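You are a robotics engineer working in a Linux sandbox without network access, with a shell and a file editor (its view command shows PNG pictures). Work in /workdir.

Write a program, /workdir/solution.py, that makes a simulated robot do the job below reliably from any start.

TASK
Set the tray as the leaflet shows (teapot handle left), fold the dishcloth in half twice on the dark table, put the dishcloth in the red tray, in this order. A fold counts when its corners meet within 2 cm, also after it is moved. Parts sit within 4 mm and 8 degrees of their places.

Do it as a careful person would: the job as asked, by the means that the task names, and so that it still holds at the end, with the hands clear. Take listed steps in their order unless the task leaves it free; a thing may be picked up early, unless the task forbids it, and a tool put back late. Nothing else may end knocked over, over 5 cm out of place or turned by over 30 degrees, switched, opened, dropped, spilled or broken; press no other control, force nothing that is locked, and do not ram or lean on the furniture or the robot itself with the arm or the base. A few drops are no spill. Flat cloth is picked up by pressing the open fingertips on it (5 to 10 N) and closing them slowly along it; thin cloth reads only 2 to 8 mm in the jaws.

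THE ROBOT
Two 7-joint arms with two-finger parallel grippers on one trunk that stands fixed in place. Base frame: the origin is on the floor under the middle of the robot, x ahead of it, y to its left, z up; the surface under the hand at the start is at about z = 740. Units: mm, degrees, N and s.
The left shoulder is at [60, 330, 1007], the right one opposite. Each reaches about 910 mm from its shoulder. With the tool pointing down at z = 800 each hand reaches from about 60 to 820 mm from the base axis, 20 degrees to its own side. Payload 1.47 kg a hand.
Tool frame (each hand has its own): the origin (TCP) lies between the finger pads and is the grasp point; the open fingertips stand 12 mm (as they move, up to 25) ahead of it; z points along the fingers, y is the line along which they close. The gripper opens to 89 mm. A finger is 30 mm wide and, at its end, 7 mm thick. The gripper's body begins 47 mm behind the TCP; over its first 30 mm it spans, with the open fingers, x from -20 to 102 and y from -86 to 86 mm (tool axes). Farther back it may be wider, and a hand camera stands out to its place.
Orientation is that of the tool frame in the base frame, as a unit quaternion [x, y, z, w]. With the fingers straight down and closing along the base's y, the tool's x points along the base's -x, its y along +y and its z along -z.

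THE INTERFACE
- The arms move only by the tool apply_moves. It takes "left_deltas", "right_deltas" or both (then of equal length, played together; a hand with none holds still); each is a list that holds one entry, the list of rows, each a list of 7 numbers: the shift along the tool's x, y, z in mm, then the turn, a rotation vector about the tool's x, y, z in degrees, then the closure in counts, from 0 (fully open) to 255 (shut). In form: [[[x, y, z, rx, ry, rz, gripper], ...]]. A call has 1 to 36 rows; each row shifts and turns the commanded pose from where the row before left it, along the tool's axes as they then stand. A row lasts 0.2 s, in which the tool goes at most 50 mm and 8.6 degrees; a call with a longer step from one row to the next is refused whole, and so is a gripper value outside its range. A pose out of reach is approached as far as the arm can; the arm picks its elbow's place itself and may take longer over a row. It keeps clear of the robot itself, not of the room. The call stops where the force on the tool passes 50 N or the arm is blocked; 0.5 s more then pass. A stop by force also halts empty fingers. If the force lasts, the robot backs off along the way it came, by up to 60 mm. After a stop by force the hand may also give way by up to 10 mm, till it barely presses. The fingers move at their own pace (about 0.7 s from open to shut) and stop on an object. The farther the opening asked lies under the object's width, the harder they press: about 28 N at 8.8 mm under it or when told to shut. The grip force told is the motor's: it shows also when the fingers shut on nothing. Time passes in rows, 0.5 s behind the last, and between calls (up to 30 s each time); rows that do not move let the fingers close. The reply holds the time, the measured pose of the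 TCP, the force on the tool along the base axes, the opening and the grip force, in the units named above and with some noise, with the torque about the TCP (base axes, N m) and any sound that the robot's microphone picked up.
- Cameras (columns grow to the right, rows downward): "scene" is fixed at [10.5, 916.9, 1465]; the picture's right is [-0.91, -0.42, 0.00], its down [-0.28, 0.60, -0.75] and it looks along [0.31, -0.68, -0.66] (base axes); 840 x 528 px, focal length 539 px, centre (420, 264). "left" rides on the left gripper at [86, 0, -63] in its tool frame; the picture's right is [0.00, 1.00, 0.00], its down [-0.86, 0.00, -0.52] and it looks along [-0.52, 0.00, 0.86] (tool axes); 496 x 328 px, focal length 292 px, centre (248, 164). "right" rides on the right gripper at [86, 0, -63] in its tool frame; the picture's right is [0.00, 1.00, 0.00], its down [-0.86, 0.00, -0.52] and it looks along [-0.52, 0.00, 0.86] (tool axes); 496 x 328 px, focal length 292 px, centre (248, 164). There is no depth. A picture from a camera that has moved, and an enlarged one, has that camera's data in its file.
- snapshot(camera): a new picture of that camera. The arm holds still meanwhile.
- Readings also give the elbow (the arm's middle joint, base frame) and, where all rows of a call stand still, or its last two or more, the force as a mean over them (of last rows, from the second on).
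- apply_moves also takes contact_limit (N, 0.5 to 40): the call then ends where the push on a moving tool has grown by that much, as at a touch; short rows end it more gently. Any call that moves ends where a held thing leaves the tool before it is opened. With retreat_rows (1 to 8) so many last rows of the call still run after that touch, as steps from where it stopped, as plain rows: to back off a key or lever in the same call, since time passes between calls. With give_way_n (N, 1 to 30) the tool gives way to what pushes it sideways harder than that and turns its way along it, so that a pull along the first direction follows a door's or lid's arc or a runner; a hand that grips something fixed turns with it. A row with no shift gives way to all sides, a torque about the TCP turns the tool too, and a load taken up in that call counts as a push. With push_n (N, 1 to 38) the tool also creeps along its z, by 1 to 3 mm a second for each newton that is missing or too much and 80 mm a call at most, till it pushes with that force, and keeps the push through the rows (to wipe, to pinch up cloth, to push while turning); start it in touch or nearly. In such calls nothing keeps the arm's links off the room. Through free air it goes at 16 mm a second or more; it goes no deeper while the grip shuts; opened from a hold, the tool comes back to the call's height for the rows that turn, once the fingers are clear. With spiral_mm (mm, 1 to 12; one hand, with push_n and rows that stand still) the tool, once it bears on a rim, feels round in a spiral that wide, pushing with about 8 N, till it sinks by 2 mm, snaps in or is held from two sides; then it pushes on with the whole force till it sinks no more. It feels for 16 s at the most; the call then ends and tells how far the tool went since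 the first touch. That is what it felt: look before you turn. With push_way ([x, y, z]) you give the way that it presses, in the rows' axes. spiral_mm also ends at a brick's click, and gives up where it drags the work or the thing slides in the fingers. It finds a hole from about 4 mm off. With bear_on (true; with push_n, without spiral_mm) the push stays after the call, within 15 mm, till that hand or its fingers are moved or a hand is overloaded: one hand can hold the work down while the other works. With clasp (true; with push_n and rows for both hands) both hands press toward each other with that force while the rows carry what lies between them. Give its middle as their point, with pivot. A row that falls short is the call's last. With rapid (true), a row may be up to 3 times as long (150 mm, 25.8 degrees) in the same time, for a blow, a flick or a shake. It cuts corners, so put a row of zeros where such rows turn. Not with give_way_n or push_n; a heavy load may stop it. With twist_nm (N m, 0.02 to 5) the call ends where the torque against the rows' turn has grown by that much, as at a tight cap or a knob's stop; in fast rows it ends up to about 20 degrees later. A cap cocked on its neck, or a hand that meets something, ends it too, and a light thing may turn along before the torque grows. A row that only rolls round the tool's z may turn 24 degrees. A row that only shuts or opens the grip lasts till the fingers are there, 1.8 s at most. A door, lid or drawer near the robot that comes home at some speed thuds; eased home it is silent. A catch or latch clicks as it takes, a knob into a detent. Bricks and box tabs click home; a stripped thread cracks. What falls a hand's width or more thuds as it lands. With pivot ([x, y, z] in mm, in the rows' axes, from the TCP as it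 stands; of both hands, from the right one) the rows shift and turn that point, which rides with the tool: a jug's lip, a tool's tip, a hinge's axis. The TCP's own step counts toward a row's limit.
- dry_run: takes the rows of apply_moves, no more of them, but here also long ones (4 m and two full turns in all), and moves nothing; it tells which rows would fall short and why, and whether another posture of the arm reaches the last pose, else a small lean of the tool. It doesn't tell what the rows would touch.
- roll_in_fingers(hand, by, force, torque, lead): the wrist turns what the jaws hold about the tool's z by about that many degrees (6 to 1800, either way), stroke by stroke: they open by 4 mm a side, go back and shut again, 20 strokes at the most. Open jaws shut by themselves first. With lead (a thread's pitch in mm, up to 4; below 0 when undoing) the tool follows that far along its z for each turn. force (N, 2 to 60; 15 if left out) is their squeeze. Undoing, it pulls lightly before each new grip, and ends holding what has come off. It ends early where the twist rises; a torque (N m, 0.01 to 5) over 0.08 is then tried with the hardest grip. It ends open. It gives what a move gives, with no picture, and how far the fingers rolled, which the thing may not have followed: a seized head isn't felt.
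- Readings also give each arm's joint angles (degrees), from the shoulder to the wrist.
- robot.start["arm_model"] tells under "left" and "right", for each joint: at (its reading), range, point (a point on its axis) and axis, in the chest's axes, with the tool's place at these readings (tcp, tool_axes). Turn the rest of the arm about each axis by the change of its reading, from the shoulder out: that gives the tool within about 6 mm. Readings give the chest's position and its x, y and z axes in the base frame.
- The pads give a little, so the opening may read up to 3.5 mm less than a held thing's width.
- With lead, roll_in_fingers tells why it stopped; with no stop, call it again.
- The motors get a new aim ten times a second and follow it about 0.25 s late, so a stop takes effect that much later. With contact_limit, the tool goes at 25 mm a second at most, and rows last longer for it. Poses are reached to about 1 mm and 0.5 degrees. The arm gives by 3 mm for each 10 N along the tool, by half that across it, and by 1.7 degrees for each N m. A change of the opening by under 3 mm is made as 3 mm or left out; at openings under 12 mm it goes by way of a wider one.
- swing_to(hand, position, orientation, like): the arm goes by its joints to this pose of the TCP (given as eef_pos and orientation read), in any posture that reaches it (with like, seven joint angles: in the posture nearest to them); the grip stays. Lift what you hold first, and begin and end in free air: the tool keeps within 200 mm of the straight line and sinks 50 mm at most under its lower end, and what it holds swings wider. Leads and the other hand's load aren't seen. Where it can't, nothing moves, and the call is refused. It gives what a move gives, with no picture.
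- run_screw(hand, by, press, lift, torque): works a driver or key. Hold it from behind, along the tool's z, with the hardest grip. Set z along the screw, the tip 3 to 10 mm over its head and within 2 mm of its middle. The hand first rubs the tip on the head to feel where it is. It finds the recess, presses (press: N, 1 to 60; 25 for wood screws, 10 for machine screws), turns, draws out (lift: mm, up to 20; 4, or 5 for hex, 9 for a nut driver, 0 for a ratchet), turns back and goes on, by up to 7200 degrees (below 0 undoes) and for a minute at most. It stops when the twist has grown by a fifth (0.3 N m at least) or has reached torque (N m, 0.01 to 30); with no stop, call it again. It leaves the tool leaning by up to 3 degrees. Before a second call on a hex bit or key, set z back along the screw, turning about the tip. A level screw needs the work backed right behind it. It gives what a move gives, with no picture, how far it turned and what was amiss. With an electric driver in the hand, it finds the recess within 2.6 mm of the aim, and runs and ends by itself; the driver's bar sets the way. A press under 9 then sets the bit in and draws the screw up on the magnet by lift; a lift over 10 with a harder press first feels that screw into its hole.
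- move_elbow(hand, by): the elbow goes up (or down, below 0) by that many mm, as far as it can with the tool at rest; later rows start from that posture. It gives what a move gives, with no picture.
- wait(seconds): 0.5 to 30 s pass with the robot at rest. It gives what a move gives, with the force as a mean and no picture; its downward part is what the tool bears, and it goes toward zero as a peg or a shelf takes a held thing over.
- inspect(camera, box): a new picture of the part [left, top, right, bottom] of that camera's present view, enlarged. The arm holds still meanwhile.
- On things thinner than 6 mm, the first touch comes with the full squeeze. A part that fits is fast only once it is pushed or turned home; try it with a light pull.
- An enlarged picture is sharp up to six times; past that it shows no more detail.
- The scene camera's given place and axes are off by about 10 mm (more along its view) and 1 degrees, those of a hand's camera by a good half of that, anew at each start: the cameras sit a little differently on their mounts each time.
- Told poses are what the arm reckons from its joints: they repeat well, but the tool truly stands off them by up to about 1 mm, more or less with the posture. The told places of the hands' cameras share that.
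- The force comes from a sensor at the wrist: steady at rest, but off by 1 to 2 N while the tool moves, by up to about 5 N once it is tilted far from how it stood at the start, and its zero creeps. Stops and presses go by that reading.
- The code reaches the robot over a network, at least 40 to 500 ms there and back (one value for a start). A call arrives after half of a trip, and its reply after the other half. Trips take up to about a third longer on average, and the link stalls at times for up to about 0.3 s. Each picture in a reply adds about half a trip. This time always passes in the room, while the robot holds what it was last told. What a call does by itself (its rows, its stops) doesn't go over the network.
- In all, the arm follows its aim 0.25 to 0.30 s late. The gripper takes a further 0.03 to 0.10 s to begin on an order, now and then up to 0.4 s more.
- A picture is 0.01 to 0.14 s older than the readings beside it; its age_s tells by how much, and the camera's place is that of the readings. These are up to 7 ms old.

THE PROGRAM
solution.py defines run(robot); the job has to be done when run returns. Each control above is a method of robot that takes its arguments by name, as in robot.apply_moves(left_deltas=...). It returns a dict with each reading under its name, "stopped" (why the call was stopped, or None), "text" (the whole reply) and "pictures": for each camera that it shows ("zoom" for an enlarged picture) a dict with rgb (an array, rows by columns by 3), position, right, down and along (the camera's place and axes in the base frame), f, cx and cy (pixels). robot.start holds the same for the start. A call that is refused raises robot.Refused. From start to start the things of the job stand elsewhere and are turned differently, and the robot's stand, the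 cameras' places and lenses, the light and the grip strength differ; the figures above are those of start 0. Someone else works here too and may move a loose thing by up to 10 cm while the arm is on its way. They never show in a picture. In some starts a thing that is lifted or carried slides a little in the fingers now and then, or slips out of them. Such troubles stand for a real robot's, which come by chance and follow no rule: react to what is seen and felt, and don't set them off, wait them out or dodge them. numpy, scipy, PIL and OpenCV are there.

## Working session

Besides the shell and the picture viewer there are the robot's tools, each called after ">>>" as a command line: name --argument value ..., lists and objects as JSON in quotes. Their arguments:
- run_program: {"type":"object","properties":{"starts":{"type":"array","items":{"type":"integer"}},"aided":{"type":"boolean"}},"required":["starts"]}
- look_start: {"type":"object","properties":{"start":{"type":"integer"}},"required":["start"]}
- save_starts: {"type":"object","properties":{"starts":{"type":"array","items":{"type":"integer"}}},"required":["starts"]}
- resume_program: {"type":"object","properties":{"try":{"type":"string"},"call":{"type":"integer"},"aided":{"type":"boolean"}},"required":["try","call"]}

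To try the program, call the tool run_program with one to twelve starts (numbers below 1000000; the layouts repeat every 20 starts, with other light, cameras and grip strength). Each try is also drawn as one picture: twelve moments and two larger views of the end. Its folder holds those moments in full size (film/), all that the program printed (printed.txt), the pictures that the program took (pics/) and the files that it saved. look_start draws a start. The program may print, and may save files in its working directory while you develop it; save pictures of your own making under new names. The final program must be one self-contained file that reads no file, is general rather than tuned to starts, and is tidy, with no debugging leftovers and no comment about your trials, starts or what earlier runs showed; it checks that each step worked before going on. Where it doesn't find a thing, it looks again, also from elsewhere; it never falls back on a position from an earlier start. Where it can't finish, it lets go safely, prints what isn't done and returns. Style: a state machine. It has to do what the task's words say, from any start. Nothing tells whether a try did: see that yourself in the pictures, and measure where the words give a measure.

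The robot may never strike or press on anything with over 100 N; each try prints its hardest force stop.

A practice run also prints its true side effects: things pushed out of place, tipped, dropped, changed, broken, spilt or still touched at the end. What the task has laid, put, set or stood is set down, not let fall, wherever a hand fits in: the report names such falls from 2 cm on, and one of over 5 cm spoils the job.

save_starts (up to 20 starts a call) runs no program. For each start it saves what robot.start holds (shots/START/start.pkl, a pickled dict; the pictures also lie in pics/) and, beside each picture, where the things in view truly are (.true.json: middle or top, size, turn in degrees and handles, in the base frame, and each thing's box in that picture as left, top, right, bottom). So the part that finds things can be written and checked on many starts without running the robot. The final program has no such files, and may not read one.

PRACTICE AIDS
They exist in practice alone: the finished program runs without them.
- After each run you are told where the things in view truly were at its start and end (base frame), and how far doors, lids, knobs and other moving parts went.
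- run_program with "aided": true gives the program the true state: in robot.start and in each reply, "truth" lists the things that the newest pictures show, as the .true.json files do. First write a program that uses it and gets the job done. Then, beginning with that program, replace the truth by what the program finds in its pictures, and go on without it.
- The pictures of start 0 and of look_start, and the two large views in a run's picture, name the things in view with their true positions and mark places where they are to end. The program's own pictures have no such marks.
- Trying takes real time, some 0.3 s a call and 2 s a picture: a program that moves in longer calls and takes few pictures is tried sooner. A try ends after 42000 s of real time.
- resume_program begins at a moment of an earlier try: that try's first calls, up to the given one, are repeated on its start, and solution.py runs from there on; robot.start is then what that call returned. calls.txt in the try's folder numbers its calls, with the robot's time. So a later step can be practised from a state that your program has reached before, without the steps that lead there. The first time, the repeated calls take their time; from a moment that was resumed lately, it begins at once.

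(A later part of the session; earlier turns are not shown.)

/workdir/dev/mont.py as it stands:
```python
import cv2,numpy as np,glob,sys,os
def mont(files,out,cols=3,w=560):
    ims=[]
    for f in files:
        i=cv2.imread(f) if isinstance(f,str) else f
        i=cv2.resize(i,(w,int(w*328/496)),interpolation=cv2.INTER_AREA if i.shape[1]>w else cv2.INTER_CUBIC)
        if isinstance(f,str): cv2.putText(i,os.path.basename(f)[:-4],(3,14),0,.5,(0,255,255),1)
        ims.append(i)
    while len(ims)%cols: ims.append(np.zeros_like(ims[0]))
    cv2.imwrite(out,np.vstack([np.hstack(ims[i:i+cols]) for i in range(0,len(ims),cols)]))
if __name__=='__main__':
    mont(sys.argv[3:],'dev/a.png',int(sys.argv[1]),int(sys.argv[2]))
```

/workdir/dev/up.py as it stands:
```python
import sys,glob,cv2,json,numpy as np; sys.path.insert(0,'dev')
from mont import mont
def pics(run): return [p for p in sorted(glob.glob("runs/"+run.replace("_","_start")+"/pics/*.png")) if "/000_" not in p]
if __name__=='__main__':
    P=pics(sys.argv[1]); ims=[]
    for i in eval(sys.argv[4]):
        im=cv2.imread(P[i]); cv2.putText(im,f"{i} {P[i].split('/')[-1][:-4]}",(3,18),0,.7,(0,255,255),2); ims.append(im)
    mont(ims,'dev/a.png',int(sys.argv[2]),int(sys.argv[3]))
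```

```bash
cd /workdir && cat src/e_tea.py
```

```text
# ---------------------------------------------------------------- setting the tray

class Place(NamedTuple):
    """A place in the leaflet. Heights count from the tray's floor."""
    kind: Kind
    ring: int
    seat: float         # height of the part's foot when it sits there
    brim: float         # height of what it has to pass into or over
    play: float = 2.0   # how far above its seat the hand may feel a touch when it has gone in
    push: float = 0.0   # N with which it is pushed home


LEAFLET = (Place(TEAPOT, 0, 0, 5, play=2.5), Place(STRAINER, 0, 30, 64, play=12), Place(TEAPOT_LID, 0, 59, 66, play=4),
           Place(CADDY, 1, 0, 5), Place(CADDY_LID, 1, 56, 70, play=11, push=15),
           *(Place(CUP, k, 0, 5) for k in (5, 4, 3, 2)))
HANDLE_LEFT = 90.0
SQUEEZE = 11.0      # how far under a part's width the jaws are driven


class Table:
    """What is known to stand on the table."""

    def __init__(self):
        self.tray, self.red_tray, self.leaflet, self.parts = None, None, None, []

    @property
    def loose(self):
        return [part for part in self.parts if not part.placed]

    def hulls(self, *but):
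        things = [self.tray, self.red_tray, self.leaflet] + [part for part in self.parts if part not in but]
        return np.vstack([np.zeros(4)] + [thing.hull() for thing in things if thing])

    def on_ring(self, index):
        """The parts that are set on this ring, from the bottom up."""
        return sorted((part for part in self.parts if part.placed and apart(part.foot, self.tray.ring(index)) < 15),
                      key=lambda part: part.foot[2])

    @property
    def free_rings(self):
        return [k for k in range(len(RINGS)) if not self.on_ring(k)]

    def sight_loose(self, view, kinds, near, half):
        """The parts of these kinds that the view shows standing loose on the table or on the tray."""
        def on_tray(sighting):
            kind, foot = sighting.part.kind, sighting.part.foot
            if clearance(foot[None], self.tray.hull()) > 0:
                return sighting
            rim = view.onto(view.project(foot + Z * kind.rim.height), TRAY_FLOOR + 2 + kind.rim.height)
            return sight_part(view, kind, rim - Z * kind.rim.height)

        taken = np.vstack([self.leaflet.hull()] + [part.hull() for part in self.parts if part.placed])
        sightings = [on_tray(s) for kind in kinds for s in find_parts(view, kind, at(near, TABLE), half)]
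        return [s for s in sightings if s and clearance(s.part.foot[None], taken) > 12]

    def locate_leaflet(self, arm):
        for shift in ((100, -20), (120, 130), (120, -170), (220, 0)):
            view = look_at(arm, self.tray.centre + at(shift, 0), 540, 180, self.hulls())
            leaflet = view and find_leaflet(view, self.tray)
            if leaflet:
                self.leaflet = leaflet
                return
        if not self.leaflet:
            raise Trouble('the leaflet was not found')

    def move_tray(self, tray):
        for part in self.parts:
            if part.placed:
                part.foot = tray.centre + turned(part.foot - self.tray.centre, tray.turn - self.tray.turn)
                part.turn += tray.turn - self.tray.turn
        self.tray = tray

    def take_stock(self, sightings, wanted):
        """Takes for the loose parts those on which two views agree. Returns the kinds that are still missing."""
        def votes(one):
            return sum(max(s.score - 0.45, 0.16) for s in sightings
                       if s.part.kind is one.part.kind and apart(s.part.foot, one.part.foot) < 5)

        missing, found = list(wanted), []
        for sighting in sorted(sightings, key=lambda s: (-votes(s), -s.score)):
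            part = sighting.part
            if votes(sighting) > 0.6 and part.kind in missing and all(apart(part.foot, p.foot) > 40 for p in found):
                missing.remove(part.kind)
                found.append(part)
        self.parts = [part for part in self.parts if part.placed] + found
        return missing

    def update(self, view):
        """Follows the loose parts in a close view. Returns those that it shows."""
        shown = []
        for part in self.loose:
            sighting = sight_part(view, part.kind, part.foot, 5)
            if not sighting and fit_rim(view, part.kind.rim, part.foot).seen > 0.8:
                others = [p for p in self.loose if p is not part]
                sighting = next((s for s in self.sight_loose(view, [part.kind], part.foot, 120)
                                 if s.score > 0.6 and all(apart(s.part.foot, p.foot) > 45 for p in others)), None)
            if sighting:
                part.foot = sighting.part.foot
                part.turn = sighting.part.turn if sighting.score > 0.55 else part.turn
                shown.append(part)
        return shown


class TraySetting:
    """The states in which the left hand sets the tray. Each returns the next."""

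    CLOSE = (((0, 20), 300, 270), ((0, 0), 250, 180), ((0, -20), 300, 90))      # aim from the tray, distance, yaw
    SURVEY = (((-140, -90), 400, 180), ((-140, 150), 400, 180), ((-20, 270), 420, 180), ((120, 170), 450, 180),
              ((-110, -40), 380, 270), ((-100, 220), 380, 90), ((80, 260), 400, 90), ((-200, 60), 330, 270),
              ((60, -100), 450, 180), ((-60, 380), 420, 180))
    QUARTERS = ((-140, 0), (-140, 290), (150, 290), (150, 0), (-100, -290))
    PROBES = [radius * way(angle) for radius, angles in (
        (0, (0,)), (2.4, (0, 180, 90, 270)), (4.8, range(0, 360, 45)), (7.2, (0, 180))) for angle in angles]

    def __init__(self, rig, table, then):
        self.arm, self.table, self.then = rig.left, table, then
        self.todo = list(LEAFLET)
        self.part = self.grasp = self.held = self.tipped = None
        self.vacated = []       # the spots of the table from which parts were taken
        self.lost = None        # where the part in hand slipped away
        self.missed = None      # the kind of part that was missed since the last grip
        self.sought = []        # the neighbours that got a look of their own in this step

    @property
    def place(self):
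        return self.todo[0]

    def look_at(self, target, distance, yaw, slant=0.0):
        return look_at(self.arm, target, distance, yaw, self.table.hulls(), slant)

    def unwind(self):
        self.arm.move(self.arm.pose.raised_to(max(self.arm.pose.p[2], TABLE + 230)))
        self.arm.go_to_rest()

    def find_tray(self):
        table = self.table
        for spot in ((520, 230), (520, 60), (520, 400), (650, 230)):
            view = self.look_at(at(spot, TABLE), 540, 180)
            tray = view and find_tray(view, at(spot, TABLE))
            if not tray:
                continue
            if len(table.free_rings) > 2:
                tray = fit_tray(view, tray, table.free_rings, (0, 180))
            if not table.tray or apart(tray.centre, table.tray.centre) > 6:
                table.move_tray(Tray(at(tray.centre, TABLE), tray.turn))
            return self.find_leaflet
        raise Trouble('the bamboo tray was not found')

    def find_leaflet(self):
        self.table.locate_leaflet(self.arm)
        return self.measure_tray if self.table.free_rings else self.survey

    def sight_rings(self, vantages):
        table, free, sightings = self.table, self.table.free_rings, []
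        for shift, distance, yaw in vantages:
            view = self.look_at(table.tray.centre + at(shift, 0), distance, yaw)
            rings = view and see_rings(view, fit_tray(view, table.tray, free), free)
            if rings:
                sightings.append((view, np.array(list(rings)), view.project(list(rings.values())), RING_TOP))
        return sightings

    def measure_tray(self):
        """Measures the rings from three sides. With two views from afar, that shows how the camera sits on the hand."""
        table, sightings = self.table, self.sight_rings(self.CLOSE)
        if not self.arm.calibrated:
            if len(sightings) == len(self.CLOSE):
                calibrate(self.arm, sightings)
            if not self.arm.calibrated:
                raise Trouble("the tray's rings were not seen well")
            calibrate(self.arm, sightings + self.sight_rings(self.SURVEY[:2]))
        rings = [ring for view, ids, pixels, z in sightings for ring in zip(ids, view.onto(pixels, z))]
        if len(rings) > 1:
            table.move_tray(tray_through(rings, table.tray))
        for part in table.on_ring(0)[-1:] + table.on_ring(1)[-1:]:
            fits = [fit_rim(view, part.kind.rim, part.foot, 5) for view, *_ in sightings]
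            part.foot = np.mean([fit.foot for fit in fits if fit.good] or [part.foot], axis=0)
        return self.survey

    def survey(self):
        """Looks round the tray, then closely at what is doubtful, till all parts that are not yet set are found."""
        table, wanted, sightings = self.table, [place.kind for place in self.todo], []
        missing = wanted

        def vantages():
            yield from ((table.tray.centre + at(shift, 0), distance, yaw) for shift, distance, yaw in self.SURVEY)
            doubtful = [s.part.foot for s in distinct(sightings)
                        if s.part.kind in missing and all(apart(s.part.foot, p.foot) > 40 for p in table.parts)]
            yield from ((foot, 280, yaw) for foot in doubtful[:3] for yaw in (135, 225))

        for spot, distance, yaw in vantages():
            view = self.look_at(spot, distance, yaw)
            if view:
                sightings += table.sight_loose(view, set(wanted), spot, 380)
                missing = table.take_stock(sightings, wanted)
            if not missing:
                return self.choose
        return self.miss(missing[0])

    def miss(self, kind):
        """A part that is missed twice, or after a slip, may have tipped."""
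        again, self.missed = self.missed is kind, kind
        if again or self.lost is not None:
            return self.seek_tipped
        raise Trouble(f'the {kind.name} does not stand where it was sought')

    def seek_tipped(self):
        """Looks aslant for a part that has tipped and may have rolled: where it left the hand, then round the tray."""
        table, kind = self.table, self.missed
        things = np.vstack([table.leaflet.hull()] + [part.hull() for part in table.parts])

        def seek(spot, distance, yaws, half):
            views = list(filter(None, [self.look_at(spot, distance, yaw % 360, 23) for yaw in yaws]))
            cloth = [(x, y, 10, z) for view in views for x, y, z in blue_squares(Plan(view, at(spot, TABLE), 280))]
            return find_tipped(views, kind, spot, half, np.vstack([things, *cloth])) if views else (None, 0)

        spots = [table.tray.centre + at(shift, 0) for shift in self.QUARTERS]
        if self.lost is not None:
            spots = sorted(spots + [self.lost], key=lambda spot: apart(spot, self.lost))
        self.tipped, best = None, 0.36
        for spot in spots:
            self.unwind()
            tipped, score = seek(at(spot, TABLE + 30), 380, (45, 135, 225, 315), 160)
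            if score > 0.36:
                tipped, score = seek(tipped.centre, 260, np.add(tipped.toward, (110, 180, 250)), 40)
            if score > best:
                self.tipped, best = tipped, score
            if best > 0.55:
                break
        if not self.tipped:
            raise Trouble(f'the {kind.name} was not found')
        self.part = Part(kind, at(self.tipped.centre, TABLE + 25), self.tipped.toward + 45)
        table.parts.append(self.part)
        return self.take_tipped

    def roll_back(self):
        """Puts the shut fingers into the teapot's mouth and rolls it back onto its foot."""
        arm, (centre, toward, tilt) = self.arm, self.tipped
        poses = [tips_at(centre + way(toward) * tilt / 9 + Z * (tilt / 3 - 15), 0, toward + side) for side in (90, 270)]
        mouth = min(poses, key=lambda pose: abs(arm.polar(pose)[2] - 180))
        travel(arm, mouth.shifted(Z * 45), self.table.hulls(), width=0)
        arm.must(mouth, pace=5, contact_limit=5)
        arm.move(mouth.shifted(-way(toward) * 1.45 * tilt - Z * tilt / 5), pace=3, contact_limit=6)
        arm.move(arm.pose.shifted(Z * 25), pace=4)
        raise Trouble('the teapot had to be rolled back onto its foot')

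    def take_tipped(self):
        """Grips a tipped part across its axis, leaning so that the hand can turn it upright."""
        arm, part, kind, (centre, toward, tilt) = self.arm, self.part, self.part.kind, self.tipped
        lean, axis, width = self.tipped.lean, self.tipped.lean.apply(Z), opening_for(kind)
        foot = centre - axis * kind.rim.height
        tips = foot + axis * kind.grip
        if kind is TEAPOT:
            part.turn = handle_heading(arm.look(), foot, lean)[0]
            turns = Rotation.from_euler('z', part.turn + np.c_[[90, 270, 65, 115, 245, 295]], degrees=True)
            poses = [tips_at(tips, kind.width, *angles) for angles in (lean * turns).as_euler('ZYX', degrees=True)]
        else:
            poses = [tips_at(tips - Z * tilt / 11, kind.width, toward + side, share * tilt)
                     for side, share in ((180, -0.3), (180, -0.15), (0, 0.55), (0, 0.4), (180, 0), (0, 0.25))]
        poses = [pose for pose in poses if arm.reaches(pose) and hand_gap(pose, width, self.table.hulls(part)) > 0]
        if not poses and kind is TEAPOT:
            return self.roll_back
        if not poses:
            raise Trouble(f'there is no room or reach to stand the {kind.name} up')
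        travel(arm, poses[0].shifted(Z * 55), self.table.hulls(), width=width)
        part.foot = foot
        self.shut_on(poses[0], axis)
        return self.park

    def park(self):
        """Stands a part that may sit askew in the fingers on a free spot, from which it can be taken squarely."""
        arm, held, part = self.arm, self.held, self.part
        hulls, width = self.table.hulls(part), opening_for(part.kind)
        feet = self.vacated + [other.foot for other in self.table.loose if other is not part]
        goals = [(replace(part, foot=at((a + b) / 2, TABLE), turn=part.turn + turn), arm.pose.yaw + turn)
                 for a, b in combinations_with_replacement(feet, 2) for turn in range(-180, 180, 20)]
        poses = [held.pose_for(goal, yaw) for goal, yaw in goals if clearance(goal.underside(), hulls) > 15.5]
        pitch = arm.pose.pitch
        poses = [pose for pose in poses if all(arm.reaches(q) and arm.polar(q)[1] > 220 + abs(q.pitch) / 3
                                               for q in (pose, replace(pose, pitch=pitch)))]
        if not poses:
            raise Trouble(f'there is no free spot for the {part.kind.name}')
        pose = max(poses, key=lambda q: min(hand_gap(q, width, hulls), 10) - apart(q.p, arm.pose.p) / 100
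                   - abs(arm.polar(q)[2] - 180) / 60)
        arm.must(arm.pose.shifted(Z * 25), pace=10)
        load = replace(part, foot=at(held.now().foot, TABLE + 25))
        convey(arm, load, replace(pose.shifted(Z * 35), pitch=pitch), hulls, headroom=30)
        arm.must(pose.shifted(Z * 25))
        arm.move(pose.shifted(-Z * 20), pace=3, contact_limit=4)
        held.check()
        arm.move(Step(width=width, rows=4), hold=3)
        self.held, self.lost = None, pose.p
        arm.move(arm.pose.shifted(Z * 40 - pose.axes[:, 2] * 40), pace=10)
        raise Trouble(f'the {part.kind.name} had to be stood on a free spot')

    def choose(self):
        """Takes up the leaflet's next step."""
        if not self.todo:
            return self.review
        if abs(self.arm.reading('joint angles')[2]) > 35:
            self.unwind()
        ring, self.sought = self.table.tray.ring(self.place.ring), []
        self.part = min((p for p in self.table.loose if p.kind is self.place.kind), key=lambda p: apart(p.foot, ring))
        return self.approach

    def seat(self):
        """The part as it is to sit."""
        below = self.table.on_ring(self.place.ring)
        centre = self.table.tray.ring(self.place.ring)
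        if below:
            centre = 0.25 * centre + 0.75 * below[-1].foot
        return Part(self.place.kind, at(centre, TRAY_FLOOR + self.place.seat), HANDLE_LEFT + self.table.tray.turn)

    def approach(self):
        """Goes over the part and sees whether it and its neighbours still stand where they stood."""
        table, part, kind = self.table, self.part, self.part.kind
        before = np.array([p.foot for p in table.loose])
        self.grasp = plan_grasp(self.arm, part, self.seat(), table.hulls(part, *table.on_ring(self.place.ring)))
        hover = grasp_pose(part, self.grasp.take, self.grasp.pitch).shifted(Z * (kind.top - kind.grip + 70))
        travel(self.arm, hover, table.hulls(), width=opening_for(kind))
        view = self.arm.look()
        if part not in table.update(view) and not is_askew(view, part):
            table.parts.remove(part)
            return self.miss(kind)
        moved = abs(before - [p.foot for p in table.loose]).max() > 8
        return self.approach if self.seek_neighbour(view) or moved else self.grip

    def seek_neighbour(self, view):
        """Looks from above for a loose part that this view should show, but doesn't. Tells whether there was one."""
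        for other in self.table.loose:
            fit = fit_rim(view, other.kind.rim, other.foot)
            if other not in self.sought + [self.part] and fit.seen > 0.3 and fit.support < 0.35:
                self.sought.append(other)
                view = self.look_at(other.foot, 340, 180)
                if not view or other not in self.table.update(view):
                    raise Trouble(f'the {other.kind.name} is not where it was')
                return True
        return False

    def grip(self):
        arm, part, kind = self.arm, self.part, self.part.kind
        pose = grasp_pose(part, self.grasp.take, self.grasp.pitch)
        above = pose.shifted(Z * (kind.top - kind.grip + 15))
        arm.move(above, hold=1)
        arm.settle(above)
        view = arm.look()
        fit, askew = fit_rim(view, kind.rim, part.foot), is_askew(view, part)
        if fit.support < 0.4 and not askew or apart(fit.foot, part.foot) > 4:
            self.table.parts.remove(part)
            return self.miss(kind)
        if self.seek_neighbour(view):
            return self.approach
        self.shut_on(pose)
        if askew or self.lost is not None and clearance(part.underside(), self.table.tray.hull()) < 0:
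            return self.park
        if part.foot[2] < TABLE + 1:
            self.vacated.append(part.foot)
        return self.carry

    def shut_on(self, pose, axis=Z):
        arm, kind = self.arm, self.part.kind
        arm.move(pose, pace=5, contact_limit=6)
        if arm.pose.p[2] > pose.p[2] + 4:
            raise Trouble(f'the fingers met something above the {kind.name}')
        arm.settle(pose)
        arm.move(Step(width=kind.width - SQUEEZE, rows=4), hold=2)
        if abs(arm.width - kind.width + 1) > 3.5:
            raise Trouble(f'the fingers did not shut squarely on the {kind.name}')
        self.held, self.missed = Held(arm, self.part, axis), None

    def carry(self):
        arm, table, held = self.arm, self.table, self.held
        goal = self.seat()
        over = replace(goal, foot=at(goal.foot, TRAY_FLOOR + self.place.brim + 20))
        convey(arm, held.now(), held.pose_for(over, self.grasp.put), table.hulls(self.part))
        held.follow(arm.look())
        return self.set_down

    def set_down(self):
        """Lowers the part till it touches; where it lands on the brim, it is lifted and tried a little aside."""
        arm, held, place, goal = self.arm, self.held, self.place, self.seat()

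        def is_in():
            return arm.pose.p[2] < held.pose_for(goal, self.grasp.put).p[2] + place.play

        clear = 0
        for shift in self.PROBES:
            pose = held.pose_for(goal, self.grasp.put).shifted(turned(shift, self.grasp.put))
            above = pose.raised_to(max(pose.p[2] + place.brim - place.seat + 5, clear))
            arm.move(arm.pose.raised_to(max(arm.pose.p[2], above.p[2])), above, hold=1)
            arm.settle(above)
            arm.move(pose.shifted(-Z * 16), pace=2.5, contact_limit=5)
            held.check()
            if not is_in():
                held.follow(arm.look())
            if is_in():
                break
            clear = arm.pose.p[2] + 5
        else:
            raise Trouble(f'the {place.kind.name} did not go into its place')
        if place.push:
            arm.move(Step(rows=10), push_n=place.push)
        self.part.foot, self.part.turn = goal.foot, goal.turn
        arm.move(Step(width=place.kind.width + 8), hold=2)
        self.held = self.lost = None
        arm.move(arm.pose.shifted(Z * (place.kind.top - place.kind.grip + 65)), pace=20, hold=1)
        return self.check

    def check(self):
        """Sees whether the part sits in its place; if not, it is taken again."""
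        part, goal, view = self.part, self.seat(), self.arm.look()
        fit, askew = fit_rim(view, part.kind.rim, part.foot, 6), is_askew(view, part)
        if fit.support < 0.4 and not askew:
            raise Trouble(f'the {part.kind.name} is not where it was set')
        part.foot = fit.foot
        if part.kind is TEAPOT:
            part.turn = handle_heading(view, part.foot)[0]
        is_off = apart(part.foot, goal.foot) > (4 if self.place.seat else 3.2)
        if askew or is_off or abs(wrap(part.turn - goal.turn)) > 5.5:
            raise Trouble(f'the {part.kind.name} does not sit in its place', self.approach)
        self.confirm_tray(view)
        part.placed = True
        self.todo.pop(0)
        self.table.update(view)
        return self.choose

    def confirm_tray(self, view):
        """Makes sure that the tray has stayed: by a ring in this view, else by its outline from above."""
        tray = self.table.tray
        if not see_rings(view, tray, set(self.table.free_rings) - {self.place.ring}):
            view = self.look_at(tray.centre, 450, 180)
            outline = view and find_tray(view, tray.centre)
            if outline and apart(outline.centre, tray.centre) > 8:
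                raise Trouble('the bamboo tray is not where it was')

    def review(self):
        """Looks at the set tray from both ends. A part that sits too high seems to stand in two places."""
        table = self.table
        views = [self.look_at(table.tray.centre + Y * aside, 380, 180) for aside in (-110, 110)]
        for place in {place.ring: place for place in LEAFLET}.values():
            part, ring = table.on_ring(place.ring)[-1], table.tray.ring(place.ring)
            fits = [fit_rim(view, part.kind.rim, part.foot, 6) for view in views if view]
            feet = [fit.foot for fit in fits if fit.support > 0.4]
            part.foot = np.mean(feet or [part.foot], axis=0)
            if not feet or apart(part.foot, ring) > 4.5 or apart(feet[0], feet[-1]) > 5.5:
                part.placed, self.todo = False, [place]
                raise Trouble(f'the {part.kind.name} no longer sits in its place', self.choose if feet else None)
        self.arm.go_to_rest()
        return self.then

    def left_undone(self):
        return [f'the {place.kind.name} is not set' for place in self.todo]

    def let_go(self):
        """Sets a part that is still held back where it was taken, and lifts the open hand clear."""
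        arm, held, self.held = self.arm, self.held, None
        if held and held.holds:
            with suppress(Trouble):
                convey(arm, held.now(), held.pose.shifted(Z * 20), self.table.hulls(held.part))
            arm.move(arm.pose.shifted(Z * (TABLE - held.now().foot[2] - 10)), pace=5, contact_limit=5)
        if held:
            self.lost = held.now().foot
        if self.part and arm.asked > 0:
            arm.move(Step(width=min(max(arm.width, self.part.kind.width) + 8, OPEN)), hold=2)
        arm.move(arm.pose.raised_to(max(arm.pose.p[2], TABLE + 230)), Step(width=OPEN), pace=20)

    def recover(self):
        self.let_go()
        self.arm.go_to_rest()
        return self.find_tray


class Held:
    """A part in the hand: its foot and its axis in the tool's frame."""

    SLIDES = ((0, 0), (0, 6), (0, -6), (0, 12), (0, -12), (7, 0), (-7, 0), (7, 8), (-7, 8), (0, 18))

    def __init__(self, arm, part, axis):
        self.arm, self.part, self.pose = arm, part, arm.pose
        self.gripped = (part.foot - arm.pose.p) @ arm.pose.axes * [1, 0, 1], axis @ arm.pose.axes
        self.foot, self.axis = self.gripped
        self.first = self.measure(arm.look(), self.SLIDES[:1]) or self.gripped

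    def measure(self, view, slides):
        """Foot and axis as the view shows them best, sought at each of these slides; or None."""
        pose, best, found = view.pose, 0.88, None
        for x, z in slides:
            fit = fit_rim(view, self.part.kind.rim, pose.to_base(self.gripped[0] + [x, 0, z]), 5, loose=True)
            foot, score = (fit.foot - pose.p) @ pose.axes, fit.support + 0.08 * (x == z == 0)
            if score > best and fit.seen > 0.2 and (abs(foot - self.gripped[0] - 5 * Z) < [15, 6, 18]).all():
                best, found = score, (foot, fit.axis @ pose.axes)
        return found

    @property
    def holds(self):
        return self.arm.width > self.part.kind.width - SQUEEZE + 2.5

    def check(self):
        if not self.holds:
            raise Trouble(f'the {self.part.kind.name} slipped out of the fingers')

    def follow(self, view):
        """Takes account of a slide in the fingers. A small one along the line of sight can't be told from none."""
        self.check()
        last = self.measure(view, self.SLIDES)
        if last:
            (foot, axis), (slide, tilt) = self.gripped, np.subtract(last, self.first)
            sight = foot + axis * self.part.kind.rim.height - CAMERA_PLACE
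            slide -= sight * np.clip(slide[0], -5.5, 5.5) / sight[0]
            self.foot = foot + slide * [1, 0, 1] * (np.linalg.norm(slide) > 3)
            self.axis = axis + tilt * (np.linalg.norm(tilt) > 0.12)

    def now(self):
        pose = self.arm.pose
        return replace(self.part, foot=pose.to_base(self.foot), turn=self.part.turn + pose.yaw - self.pose.yaw)

    def pose_for(self, goal, yaw):
        """The pose of the hand with which the part stands as the goal, as upright as the hand can hold it."""
        if self.part.kind is TEAPOT:
            yaw = self.pose.yaw + goal.turn - self.part.turn
        pose = Pose(goal.foot, yaw, float(np.clip(np.degrees(np.arctan2(self.axis[0], -self.axis[2])), -35, 62)))
        return pose.shifted(-pose.axes @ self.foot)
```

```bash
cd /workdir && cat src/a_core.py src/b_things.py
```

```text
"""Sets the tea tray, folds the dishcloth twice and lays it in the red tray.

Lengths are in mm and angles in degrees, in the robot's base frame.
"""
from collections import Counter
from contextlib import suppress
from dataclasses import dataclass, replace
from itertools import combinations_with_replacement
from typing import NamedTuple

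import cv2
import numpy as np
from scipy.ndimage import gaussian_filter1d, maximum_filter1d
from scipy.optimize import least_squares
from scipy.sparse.csgraph import connected_components
from scipy.spatial.distance import cdist
from scipy.spatial.transform import Rotation

TABLE = 740.0
X, Y, Z = np.eye(3)


class Trouble(Exception):
    """A step did not go as it should. The remedy, if there is one at hand, is the state to go on with."""

    def __init__(self, what, remedy=None):
        super().__init__(what)
        self.remedy = remedy


# ---------------------------------------------------------------- geometry

def way(angle):
    """The level unit vector at this angle from the base's x axis."""
    a = np.radians(angle)
    return np.stack([np.cos(a), np.sin(a), 0 * a], -1)


def heading(v):
    return float(np.degrees(np.arctan2(v[1], v[0])))


def wrap(angle):
    return (angle + 180) % 360 - 180


def at(p, z):
    return np.array([p[0], p[1], z], float)


def apart(p, q):
    """The level distance between two points."""
    return float(np.hypot(p[0] - q[0], p[1] - q[1]))


def unit(vectors):
    return vectors / np.linalg.norm(vectors, axis=-1, keepdims=True)


def turned(points, angle):
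    return Rotation.from_euler('z', angle, degrees=True).apply(points)


@dataclass(frozen=True)
class Pose:
    """A pose of the tool. With all angles zero it points down, its camera toward the robot."""
    p: np.ndarray
    yaw: float
    pitch: float = 0.0
    roll: float = 0.0

    DOWN = np.diag([-1.0, 1.0, -1.0])

    @classmethod
    def read(cls, position, quaternion):
        turn = Rotation.from_matrix(Rotation.from_quat(quaternion).as_matrix() @ cls.DOWN)
        return cls(np.array(position, float), *turn.as_euler('ZYX', degrees=True))

    @property
    def axes(self):
        return Rotation.from_euler('ZYX', [self.yaw, self.pitch, self.roll], degrees=True).as_matrix() @ self.DOWN

    def shifted(self, by):
        return replace(self, p=self.p + by)

    def raised_to(self, z):
        return replace(self, p=at(self.p, z))

    def rolled(self, by):
        return replace(self, roll=self.roll + by)

    def to_base(self, points):
        return np.asarray(points) @ self.axes.T + self.p


# ---------------------------------------------------------------- the hand

CAMERA_PLACE = np.array([86.0, 0.0, -63.0])
CAMERA_AIM = np.array([-0.385, 0.0, 0.923])     # toward the middle of what the fingers leave in sight
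OPEN = 89.0


def fingertip(width):
    """How far the fingertips stand ahead of the TCP at this opening."""
    return float(np.interp(width, [0, 8, 19, 37, 54, 72, 89], [24.8, 25.5, 25.7, 24.8, 22.7, 18.7, 12.7]))


def tips_at(point, width, yaw, pitch=0.0, roll=0.0):
    """The pose that brings the middle of the fingertips to this point."""
    pose = Pose(np.asarray(point, float), yaw, pitch, roll)
    return pose.shifted(-pose.axes[:, 2] * fingertip(width))


def camera_at(target, distance, yaw, pitch, roll=0.0):
    """The pose from which the hand camera looks at the target."""
    pose = Pose(np.asarray(target, float), yaw, pitch, roll)
    return pose.shifted(-pose.axes @ (CAMERA_PLACE + CAMERA_AIM * distance))


def finger_points(width):
    """Points on the outside of the finger on the tool's +y side."""
    return np.array([(x, width / 2 + y, fingertip(width) - back)
                     for back, thick in ((0, 8), (18, 17), (38, 30), (55, 40))
                     for x in (-15, 0, 15) for y in (0, thick)], float)


def hand_points(width):
    """Points on the outside of fingers, gripper body, camera and wrist, in the tool frame."""
    finger = finger_points(width)
    body = [(x, y, z) for z in (-47, -90) for x in np.linspace(-30, 102, 5) for y in np.linspace(-86, 86, 7)
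            if abs(y) < 60 or x < 40]
    wrist = [65 * way(a) + z * Z for a in range(0, 360, 45) for z in (-130, -190, -250)]
    return np.vstack([finger, finger * [1, -1, 1], body, wrist])


class Step(NamedTuple):
    """One leg of a move: the pose and the opening to reach (None keeps them), in so many rows at least."""
    pose: Pose = None
    width: float = None
    rows: int = 1


class Arm:
    """One arm: its readings, its reach and the correction of its camera's mount."""

    def __init__(self, rig, name, shoulder, rest, rest_joints):
        self.rig, self.name = rig, name
        self.shoulder, self.rest, self.rest_joints = np.array(shoulder, float), rest, rest_joints
        self.asked = OPEN
        self.mount, self.calibrated = np.zeros(6), False

    def reading(self, key):
        return self.rig.reply[f'{self.name}_{key}']

    @property
    def pose(self):
        return Pose.read(self.reading('eef_pos'), self.reading('orientation'))

    @property
    def width(self):
        return self.reading('gripper_width')

    def polar(self, pose):
        """Bearing and distance of the wrist from the shoulder, and the hand's turn against the bearing."""
        wrist = pose.p - 247 * pose.axes[:, 2] - self.shoulder
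        return heading(wrist), float(np.hypot(*wrist[:2])), (pose.yaw - heading(wrist)) % 360

    def reaches(self, pose):
        _, radius, turn = self.polar(pose)
        rise = pose.p[2] - 247 * pose.axes[2, 2] - self.shoulder[2]
        return radius > 170 and 232 < np.hypot(radius, rise) < 685 and 30 <= turn <= 330

    def between(self, start, end, share):
        """The pose part way along a straight move; the wrist never turns through its stop."""
        (a, _, turn_a), (b, _, turn_b) = self.polar(start), self.polar(end)
        return Pose(start.p + (end.p - start.p) * share, start.yaw + (b + turn_b - a - turn_a) * share,
                    start.pitch + (end.pitch - start.pitch) * share, start.roll + (end.roll - start.roll) * share)

    def route(self, start, end, legs=6):
        """Poses from start to end that keep the wrist away from the shoulder's axis."""
        poses = [self.between(start, end, k / legs) for k in range(1, legs)]
        least = min(245, self.polar(start)[1], self.polar(end)[1])
        return [q.shifted(way(self.polar(q)[0]) * max(0, least - self.polar(q)[1])) for q in poses] + [end]

    def move(self, *steps, **options):
        return self.rig.move({self: steps}, **options)

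    def must(self, *steps, **options):
        self.rig.must({self: steps}, **options)

    def settle(self, pose):
        """Takes out what is left of the error at the end of a move."""
        for _ in range(2):
            if np.linalg.norm(self.pose.p - pose.p) > 0.5:
                self.move(pose, hold=1)

    def vantage(self, target, distance, yaw, slant=0.0):
        """The pose in reach from which the camera looks down on the target most nearly at this slant."""
        leans = sorted(((p, r) for p in range(-24, 25, 8) for r in range(-32, 33, 8)), key=lambda v: np.hypot(*v))
        for turn in (0, 30, -30, 60, -60):
            for pitch, roll in leans:
                pose = camera_at(target, distance, yaw + turn, 23 - slant + pitch, roll)
                if self.reaches(pose):
                    return pose
        return None

    def go_to_rest(self):
        """Swings the empty hand, from free air, into the rest posture."""
        robot = self.rig.robot
        try:
            self.rig.reply = robot.swing_to(hand=self.name, position=self.rest.p.tolist(), like=self.rest_joints,
                                            orientation=Rotation.from_matrix(self.rest.axes).as_quat().tolist())
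        except robot.Refused:
            self.move(*self.route(self.pose, self.rest))

    def look(self):
        reply = self.rig.robot.snapshot(camera=self.name)
        return View(reply['pictures'][self.name], self)


class Rig:
    """Both arms, and the moves that they make."""

    def __init__(self, robot):
        self.robot, self.reply = robot, robot.start
        self.left = Arm(self, 'left', (60, 330, 1007), Pose(np.array([420.0, 420, 1020]), 180),
                        [-14, -21, 0, 129, 0, 72, -14])
        self.right = Arm(self, 'right', (60, -330, 1007), Pose(np.array([400.0, -520, 1020]), 150),
                         [-29, -17, 0, 126, 0, 71, 1])

    def rest(self):
        for arm in (self.right, self.left):
            arm.go_to_rest()

    def move(self, paths, pace=45.0, hold=0, **options):
        """Runs the arms' steps side by side, pace mm a row. Returns why the move stopped, if it did."""
        paths = {arm: [s if isinstance(s, Step) else Step(s) for s in steps] for arm, steps in paths.items()}
        poses = {arm: arm.pose for arm in paths}
        rows = {arm: [] for arm in paths}
        for steps in zip(*paths.values()):
            count = max(self._rows_needed(arm, poses[arm], step, pace) for arm, step in zip(paths, steps))
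            for arm, step in zip(paths, steps):
                rows[arm] += self._rows(arm, poses[arm], step, count)
                poses[arm] = step.pose or poses[arm]
                arm.asked = arm.asked if step.width is None else step.width
        for arm in paths:
            rows[arm] += self._rows(arm, poses[arm], Step(), hold)
        for first in range(0, len(rows[arm]), 36):
            self.reply = self.robot.apply_moves(
                **{f'{arm.name}_deltas': [rows[arm][first:first + 36]] for arm in paths}, **options)
            if self.reply['stopped']:
                return self.reply['stopped']
        if 'push_n' not in options and any(np.linalg.norm(arm.pose.p - poses[arm].p) > 12 for arm in paths):
            return 'the move fell short'
        return None

    def must(self, paths, **options):
        """A move that has to run to its end."""
        stop = self.move(paths, **options)
        if stop:
            raise Trouble(f'a move did not get through ({stop})')

    @staticmethod
    def _rows_needed(arm, start, step, pace):
        end = arm.between(start, step.pose or start, 1)
        turn = np.hypot(end.yaw - start.yaw, abs(end.pitch - start.pitch) + abs(end.roll - start.roll))
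        return int(max(step.rows, np.ceil(np.linalg.norm(end.p - start.p) / pace), np.ceil(turn / 8)))

    @staticmethod
    def _rows(arm, start, step, count):
        rows, last = [], start
        for k in range(1, count + 1):
            pose = arm.between(start, step.pose or start, k / count)
            width = arm.asked if step.width is None else arm.asked + (step.width - arm.asked) * k / count
            turn = Rotation.from_matrix(last.axes.T @ pose.axes).as_rotvec(degrees=True)
            closure = float(np.clip((OPEN - width) * 255 / OPEN, 0, 255))
            rows.append([*((pose.p - last.p) @ last.axes).tolist(), *turn.tolist(), closure])
            last = pose
        return rows


# ---------------------------------------------------------------- pictures

class View:
    """A picture of a hand camera, with the means to measure in it."""

    def __init__(self, picture, arm):
        self.arm, self.pose, self.width = arm, arm.pose, arm.width
        self.rgb = np.asarray(picture['rgb'], np.float32)
        self.told_place = np.array(picture['position'], float)
        self.told_axes = np.array([picture['right'], picture['down'], picture['along']], float)
        self.f, self.centre = picture['f'], np.array([picture['cx'] - 0.5, picture['cy'] - 0.5])
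        self.clear = np.ones(self.rgb.shape[:2], np.uint8)
        for side in (1, -1):
            finger = self.project(self.pose.to_base(finger_points(self.width) * [1, side, 1]))
            cv2.fillConvexPoly(self.clear, cv2.convexHull(finger.astype(np.int32)), 0)
        self.clear = cv2.erode(self.clear, np.ones((9, 9), np.uint8))

    def camera(self, mount=None):
        mount = self.arm.mount if mount is None else mount
        return (self.told_place + mount[:3] @ self.told_axes,
                Rotation.from_rotvec(mount[3:], degrees=True).as_matrix().T @ self.told_axes)

    def project(self, points):
        place, axes = self.camera()
        q = (np.asarray(points) - place) @ axes.T
        return q[..., :2] / np.maximum(q[..., 2:], 1) * self.f + self.centre

    def onto(self, pixels, z, mount=None):
        """Where the rays of these pixels meet the level z."""
        place, axes = self.camera(mount)
        rays = (np.asarray(pixels) - self.centre) / self.f @ axes[:2] + axes[2]
        return place + rays * ((z - place[2]) / rays[..., 2])[..., None]

    def colours(self, points):
        """The colours seen at a grid of points, and which of the points are in sight."""
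        pixels = self.project(points).astype(np.float32)
        return (cv2.remap(self.rgb, pixels, None, cv2.INTER_LINEAR, borderMode=cv2.BORDER_REPLICATE),
                cv2.remap(self.clear, pixels, None, cv2.INTER_NEAREST) > 0)


class Plan:
    """A view redrawn from above, true to scale at the level of its centre. Rows run along x, columns along y."""

    def __init__(self, view, centre, half, scale=1.0):
        self.origin, self.scale = np.asarray(centre, float) - [half, half, 0], scale
        count = int(2 * half / scale) + 1
        self.rgb, self.seen = view.colours(self.place(np.indices((count, count)).transpose(1, 2, 0)))

    def place(self, cells):
        return self.origin + np.asarray(cells) @ np.eye(2, 3) * self.scale

    def cell(self, points):
        return np.rint((np.asarray(points) - self.origin)[..., :2] / self.scale).astype(int)

    def blur(self, image, size):
        return cv2.GaussianBlur(np.asarray(image, np.float32), (0, 0), size / self.scale)

    def disc(self, radius):
        size = 2 * int(radius / self.scale) + 1
        return cv2.getStructuringElement(cv2.MORPH_ELLIPSE, (size, size))

    def peaks(self, image, least, spacing):
        """The cells where the image has a peak higher than least."""
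        return np.argwhere((image >= cv2.dilate(image, self.disc(spacing))) & (image > least))


def calibrate(arm, sightings):
    """Fits the camera's mount so that all views agree.

    A sighting is a view with the ids, pixels and height of some marks.
    """
    ids = np.concatenate([s[1] for s in sightings])
    count = np.maximum(np.bincount(ids), 1)

    def misfit(mount):
        spots = np.vstack([view.onto(pixels, z, mount) for view, _, pixels, z in sightings])
        return np.concatenate([spots[:, k] - (np.bincount(ids, spots[:, k]) / count)[ids] for k in (0, 1)]
                              + [mount[:3] * 0.03, mount[3:] * 0.35])

    fit = least_squares(misfit, arm.mount, loss='soft_l1', f_scale=0.4)
    if np.median(abs(fit.fun)) < 0.4 and abs(fit.x[:3]).max() < 40 and abs(fit.x[3:]).max() < 4:
        arm.mount, arm.calibrated = fit.x, True


# ---------------------------------------------------------------- the tea things

RED, GREEN, BLUE = np.eye(3)


class Rim(NamedTuple):
    """A level circle that the cameras measure."""
    height: float       # above the foot
    edges: tuple        # radius of each edge, and +1 or -1 as it gets lighter or darker outward
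    tone: np.ndarray    # the colour in which the edges show
    face: float         # a radius at which the thing's own colour shows


class Wall(NamedTuple):
    """The side of a part that can lie on it."""
    edges: tuple        # height of each edge round it, and +1 or -1 as it gets lighter or darker upward
    tone: np.ndarray    # the colour in which these edges and its outline show


@dataclass(frozen=True, eq=False)
class Kind:
    """The shape of a round part. Heights count from its foot."""
    name: str
    colour: str
    width: float        # across the place where it is gripped
    grip: float         # height of the fingertips in that grip
    rim: Rim
    hull: tuple         # upright cylinders (x, y, radius, top) that enclose it
    wall: Wall = None

    @property
    def top(self):
        return max(c[3] for c in self.hull)


TEAPOT = Kind('teapot', 'red', 68.6, 57, Rim(64, ((27.4, 1),), RED, 31), (
    (0, 0, 46, 44), (0, 0, 40, 52), (0, 0, 34.3, 64),
    (55, 0, 10, 51), (70, 0, 11, 57), (85, 0, 13, 64), (0, -50, 9, 50), (0, -63, 8, 61)))
STRAINER = Kind('strainer', 'white', 59, 30, Rim(36, ((23.9, 1), (29.5, -1)), BLUE, 27), ((0, 0, 29.5, 36),))
TEAPOT_LID = Kind('teapot lid', 'red', 18, 17, Rim(9.5, ((29.5, -1),), RED, 22), ((0, 0, 29.5, 12), (0, 0, 9, 32)))
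CADDY = Kind('caddy', 'green', 50.5, 48, Rim(70, ((20.0, 1),), BLUE, 10), ((0, 0, 25.5, 70),),
             Wall(((20, -1), (26.5, 1), (58, -1)), GREEN - RED))
CADDY_LID = Kind('caddy lid', 'green', 52, 5, Rim(20, ((25.5, -1),), GREEN - RED / 2, 15), ((0, 0, 26, 20),))
CUP = Kind('cup', 'white', 48.5, 32, Rim(50, ((21.3, 1), (24.5, -1)), BLUE, 23), ((0, 0, 24.5, 50),),
           Wall(((0, 1), (34.5, -1), (40.5, 1)), (GREEN + BLUE) / 2))

TRAY_HALF = np.array([87.0, 135.0])
TRAY_FLOOR, RING_TOP = TABLE + 8, TABLE + 12.4
RINGS = np.array([(34, 20, 34.2), (40, -88.2, 28.7),                    # x, y and radius on the tray
                  (-52.3, 96, 23.7), (-52.3, 32, 23.7), (-52.3, -32, 23.7), (-52.3, -96, 23.7)])


@dataclass(eq=False)
class Part:
    """A part where it stands; turn is the heading of the teapot's handle."""
    kind: Kind
    foot: np.ndarray
    turn: float = 0.0
    placed: bool = False

    def hull(self):
        hull = np.array(self.kind.hull, float)
        centres = turned(hull[:, :3] * [1, 1, 0], self.turn) + self.foot
        return np.c_[centres[:, :2], hull[:, 2], hull[:, 3] + self.foot[2]]

    def underside(self):
        """Points that bound the part from below while it is carried."""
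        return np.array([at(c, self.foot[2]) + c[2] * way(a) for c in self.hull() for a in range(0, 360, 30)])


@dataclass
class Tray:
    centre: np.ndarray
    turn: float = 0.0

    def ring(self, index):
        return self.centre + turned(at(RINGS[index], RING_TOP - TABLE), self.turn)

    def hull(self):
        spots = [(x, y, 0) for x in np.linspace(-79, 79, 10) for y in np.linspace(-127, 127, 15)]
        return np.array([(x, y, 10, TABLE + 16) for x, y, _ in turned(spots, self.turn) + self.centre])


class Leaflet(NamedTuple):
    """The leaflet on its stand, which leans back from its foot."""
    foot: np.ndarray
    turn: float

    def hull(self):
        grid = np.array([(x, y, 0) for x in np.linspace(6, 196, 11) for y in np.linspace(-212, 212, 21)])
        tops = TABLE + np.minimum(grid[:, 0] + 16, 196) * 1.4
        return np.c_[(turned(grid, self.turn) + self.foot)[:, :2], np.full(len(grid), 14), tops]

    def foot_near(self, point):
        along = way(self.turn + 90)
        return self.foot + along * np.clip((point - self.foot) @ along, -190, 190)


def clearance(points, hulls):
    """The least gap between the points and the upright cylinders."""
    beside = np.linalg.norm(points[:, None, :2] - hulls[:, :2], axis=2) - hulls[:, 2]
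    return float(np.maximum(beside, points[:, None, 2] - hulls[:, 3]).min())


def opening_for(kind):
    return min(kind.width + 16, 84)


def hand_gap(pose, width, hulls):
    """The room round a hand at this pose; the fingers may come nearer to things than the rest."""
    points = pose.to_base(hand_points(width))
    fingers = 2 * len(finger_points(width))
    return min(clearance(points[:fingers], hulls), clearance(points[fingers:], hulls) / 2,
               (points[fingers:, 2].min() - TABLE) / 2)


def grasp_pose(part, yaw, pitch):
    return tips_at(part.foot + Z * part.kind.grip, part.kind.width, yaw, pitch)


class Grasp(NamedTuple):
    """The hand's yaws for taking a part and for setting it down, and its pitch."""
    take: float
    put: float
    pitch: float


def plan_grasp(arm, part, goal, hulls):
    """The grasp with the most room round the hand, where the part stands and where it is to stand."""
    def merit(thing, yaw, pitch, width):
        pose = grasp_pose(thing, yaw, pitch)
        if not (arm.reaches(pose) and arm.reaches(pose.shifted(Z * 90))):
            return -1e3
        return min(hand_gap(pose, width, hulls), 14) - abs(arm.polar(pose)[2] - 180) / 100

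    if part.kind is TEAPOT:
        offsets = [side + skew for side in (90, 270) for skew in range(-30, 31, 15)]
        takes, puts = np.add(offsets, part.turn), np.add(offsets, goal.turn)
    else:
        takes = puts = np.arange(0, 360, 10.0)
    best = None
    for pitch in (0, 10, -10, 20, -20, 30):
        take = np.array([merit(part, yaw, pitch, opening_for(part.kind)) for yaw in takes])
        put = np.array([merit(goal, yaw, pitch, part.kind.width + 8) for yaw in puts])
        score = np.minimum.outer(take, put) + np.add.outer(take, put) / 4 - abs(pitch) / 3
        if part.kind is TEAPOT:
            score = np.where(np.eye(len(takes)), score, -1e4)
        i, j = np.unravel_index(score.argmax(), score.shape)
        if best is None or score[i, j] > best[0]:
            best = score[i, j], min(take[i], put[j]), takes[i], puts[j], pitch
        if best[0] > 18 - (abs(pitch) + 10) / 3:
            break
    if best[1] < -3:
        raise Trouble(f'there is no room or reach to move the {part.kind.name}')
    return Grasp(*best[2:])


def travel(arm, goal, hulls, width):
    """Takes the empty hand up, across and down to the goal."""
    start, points = arm.pose, hand_points(max(arm.width, width))
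    for height in np.arange(min(start.p[2], goal.p[2]), TABLE + 340, 15).tolist() + [TABLE + 340]:
        ends = [q.raised_to(max(height, q.p[2])) for q in (start, goal)]
        if all(clearance(q.to_base(points), hulls) > 18 for q in arm.route(*ends, 18)[:-1]):
            break
    arm.must(ends[0], *[Step(q, width) for q in arm.route(*ends)], goal, pace=40, hold=1)


def convey(arm, load, goal, hulls, headroom=15.0):
    """Carries a part to the goal, round things rather than over them, so that it never hangs higher than it must."""
    start = arm.pose
    points = np.vstack([hand_points(arm.width), (load.underside() - start.p) @ start.axes])
    lowest = start.p[2] - load.foot[2] + TABLE + headroom
    direct = [q.raised_to(lowest) for q in [start] + arm.route(start, goal, int(apart(start.p, goal.p) / 16) + 4)]
    aside = way(heading(goal.p - start.p) + 90)

    def lift(pose):
        spots = pose.to_base(points)
        over = cdist(spots[:, :2], hulls[:, :2]) < hulls[:, 2] + 10
        return ((hulls[:, 3] + max(headroom, 23) - spots[:, 2:]) * over).max()

    def detour(where, by):
        bends = np.interp(np.linspace(0, 1, len(direct)), [0, where - 0.1, where + 0.1, 1], [0, by, by, 0])
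        poses = [q.shifted(aside * bend) for q, bend in zip(direct, bends)]
        if by and not all(arm.reaches(q) and arm.polar(q)[1] > 220 for q in poses[1:-1]):
            return np.inf, poses
        lifts = maximum_filter1d([lift(q) for q in poses], 3)
        legs = np.linalg.norm(np.diff([q.p for q in poses], axis=0), axis=1)
        return legs @ (15 + np.minimum(lifts[1:], 50)) ** 2, [q.shifted(Z * up) for q, up in zip(poses, lifts)]

    ways = [detour(0.5, 0)] + [detour(where, by) for where in (0.3, 0.5, 0.7) for by in (-120, -75, -35, 35, 75, 120)]
    arm.must(*min(ways, key=lambda w: w[0])[1], goal, pace=20, hold=1)


def look_at(arm, target, distance, yaw, hulls, slant=0.0):
    """A picture of the target from above, or None where the arm has no such pose."""
    pose = arm.vantage(target, distance, yaw, slant)
    if pose is None or clearance(pose.to_base(hand_points(OPEN)), hulls) < 20:
        return None
    travel(arm, pose, hulls, OPEN)
    return arm.look()
```

```bash
cd /workdir && ls runs/226_start1410/; ls runs/226_start1410/film; grep -n "left the tool" runs/226_start1410/calls.txt | cut -c1-200; wc -l runs/226_start1410/calls.txt; head -5 runs/226_start1410/calls.txt | cut -c1-200; python3 dev/up.py 226_1410 6 300 "list(range(20,194,6))"
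```

```text
calls.txt
film
film.png
pics
printed.txt
solution.py
00_0s.png
01_43s.png
02_74s.png
03_115s.png
04_161s.png
05_231s.png
06_290s.png
07_413s.png
08_577s.png
09_760s.png
10_851s.png
11_965s.png
473 runs/226_start1410/calls.txt
1 3.7 s swing_to
2 7.7 s swing_to
3 11.4 s apply_moves
4 11.4 s snapshot
5 16.6 s apply_moves
```

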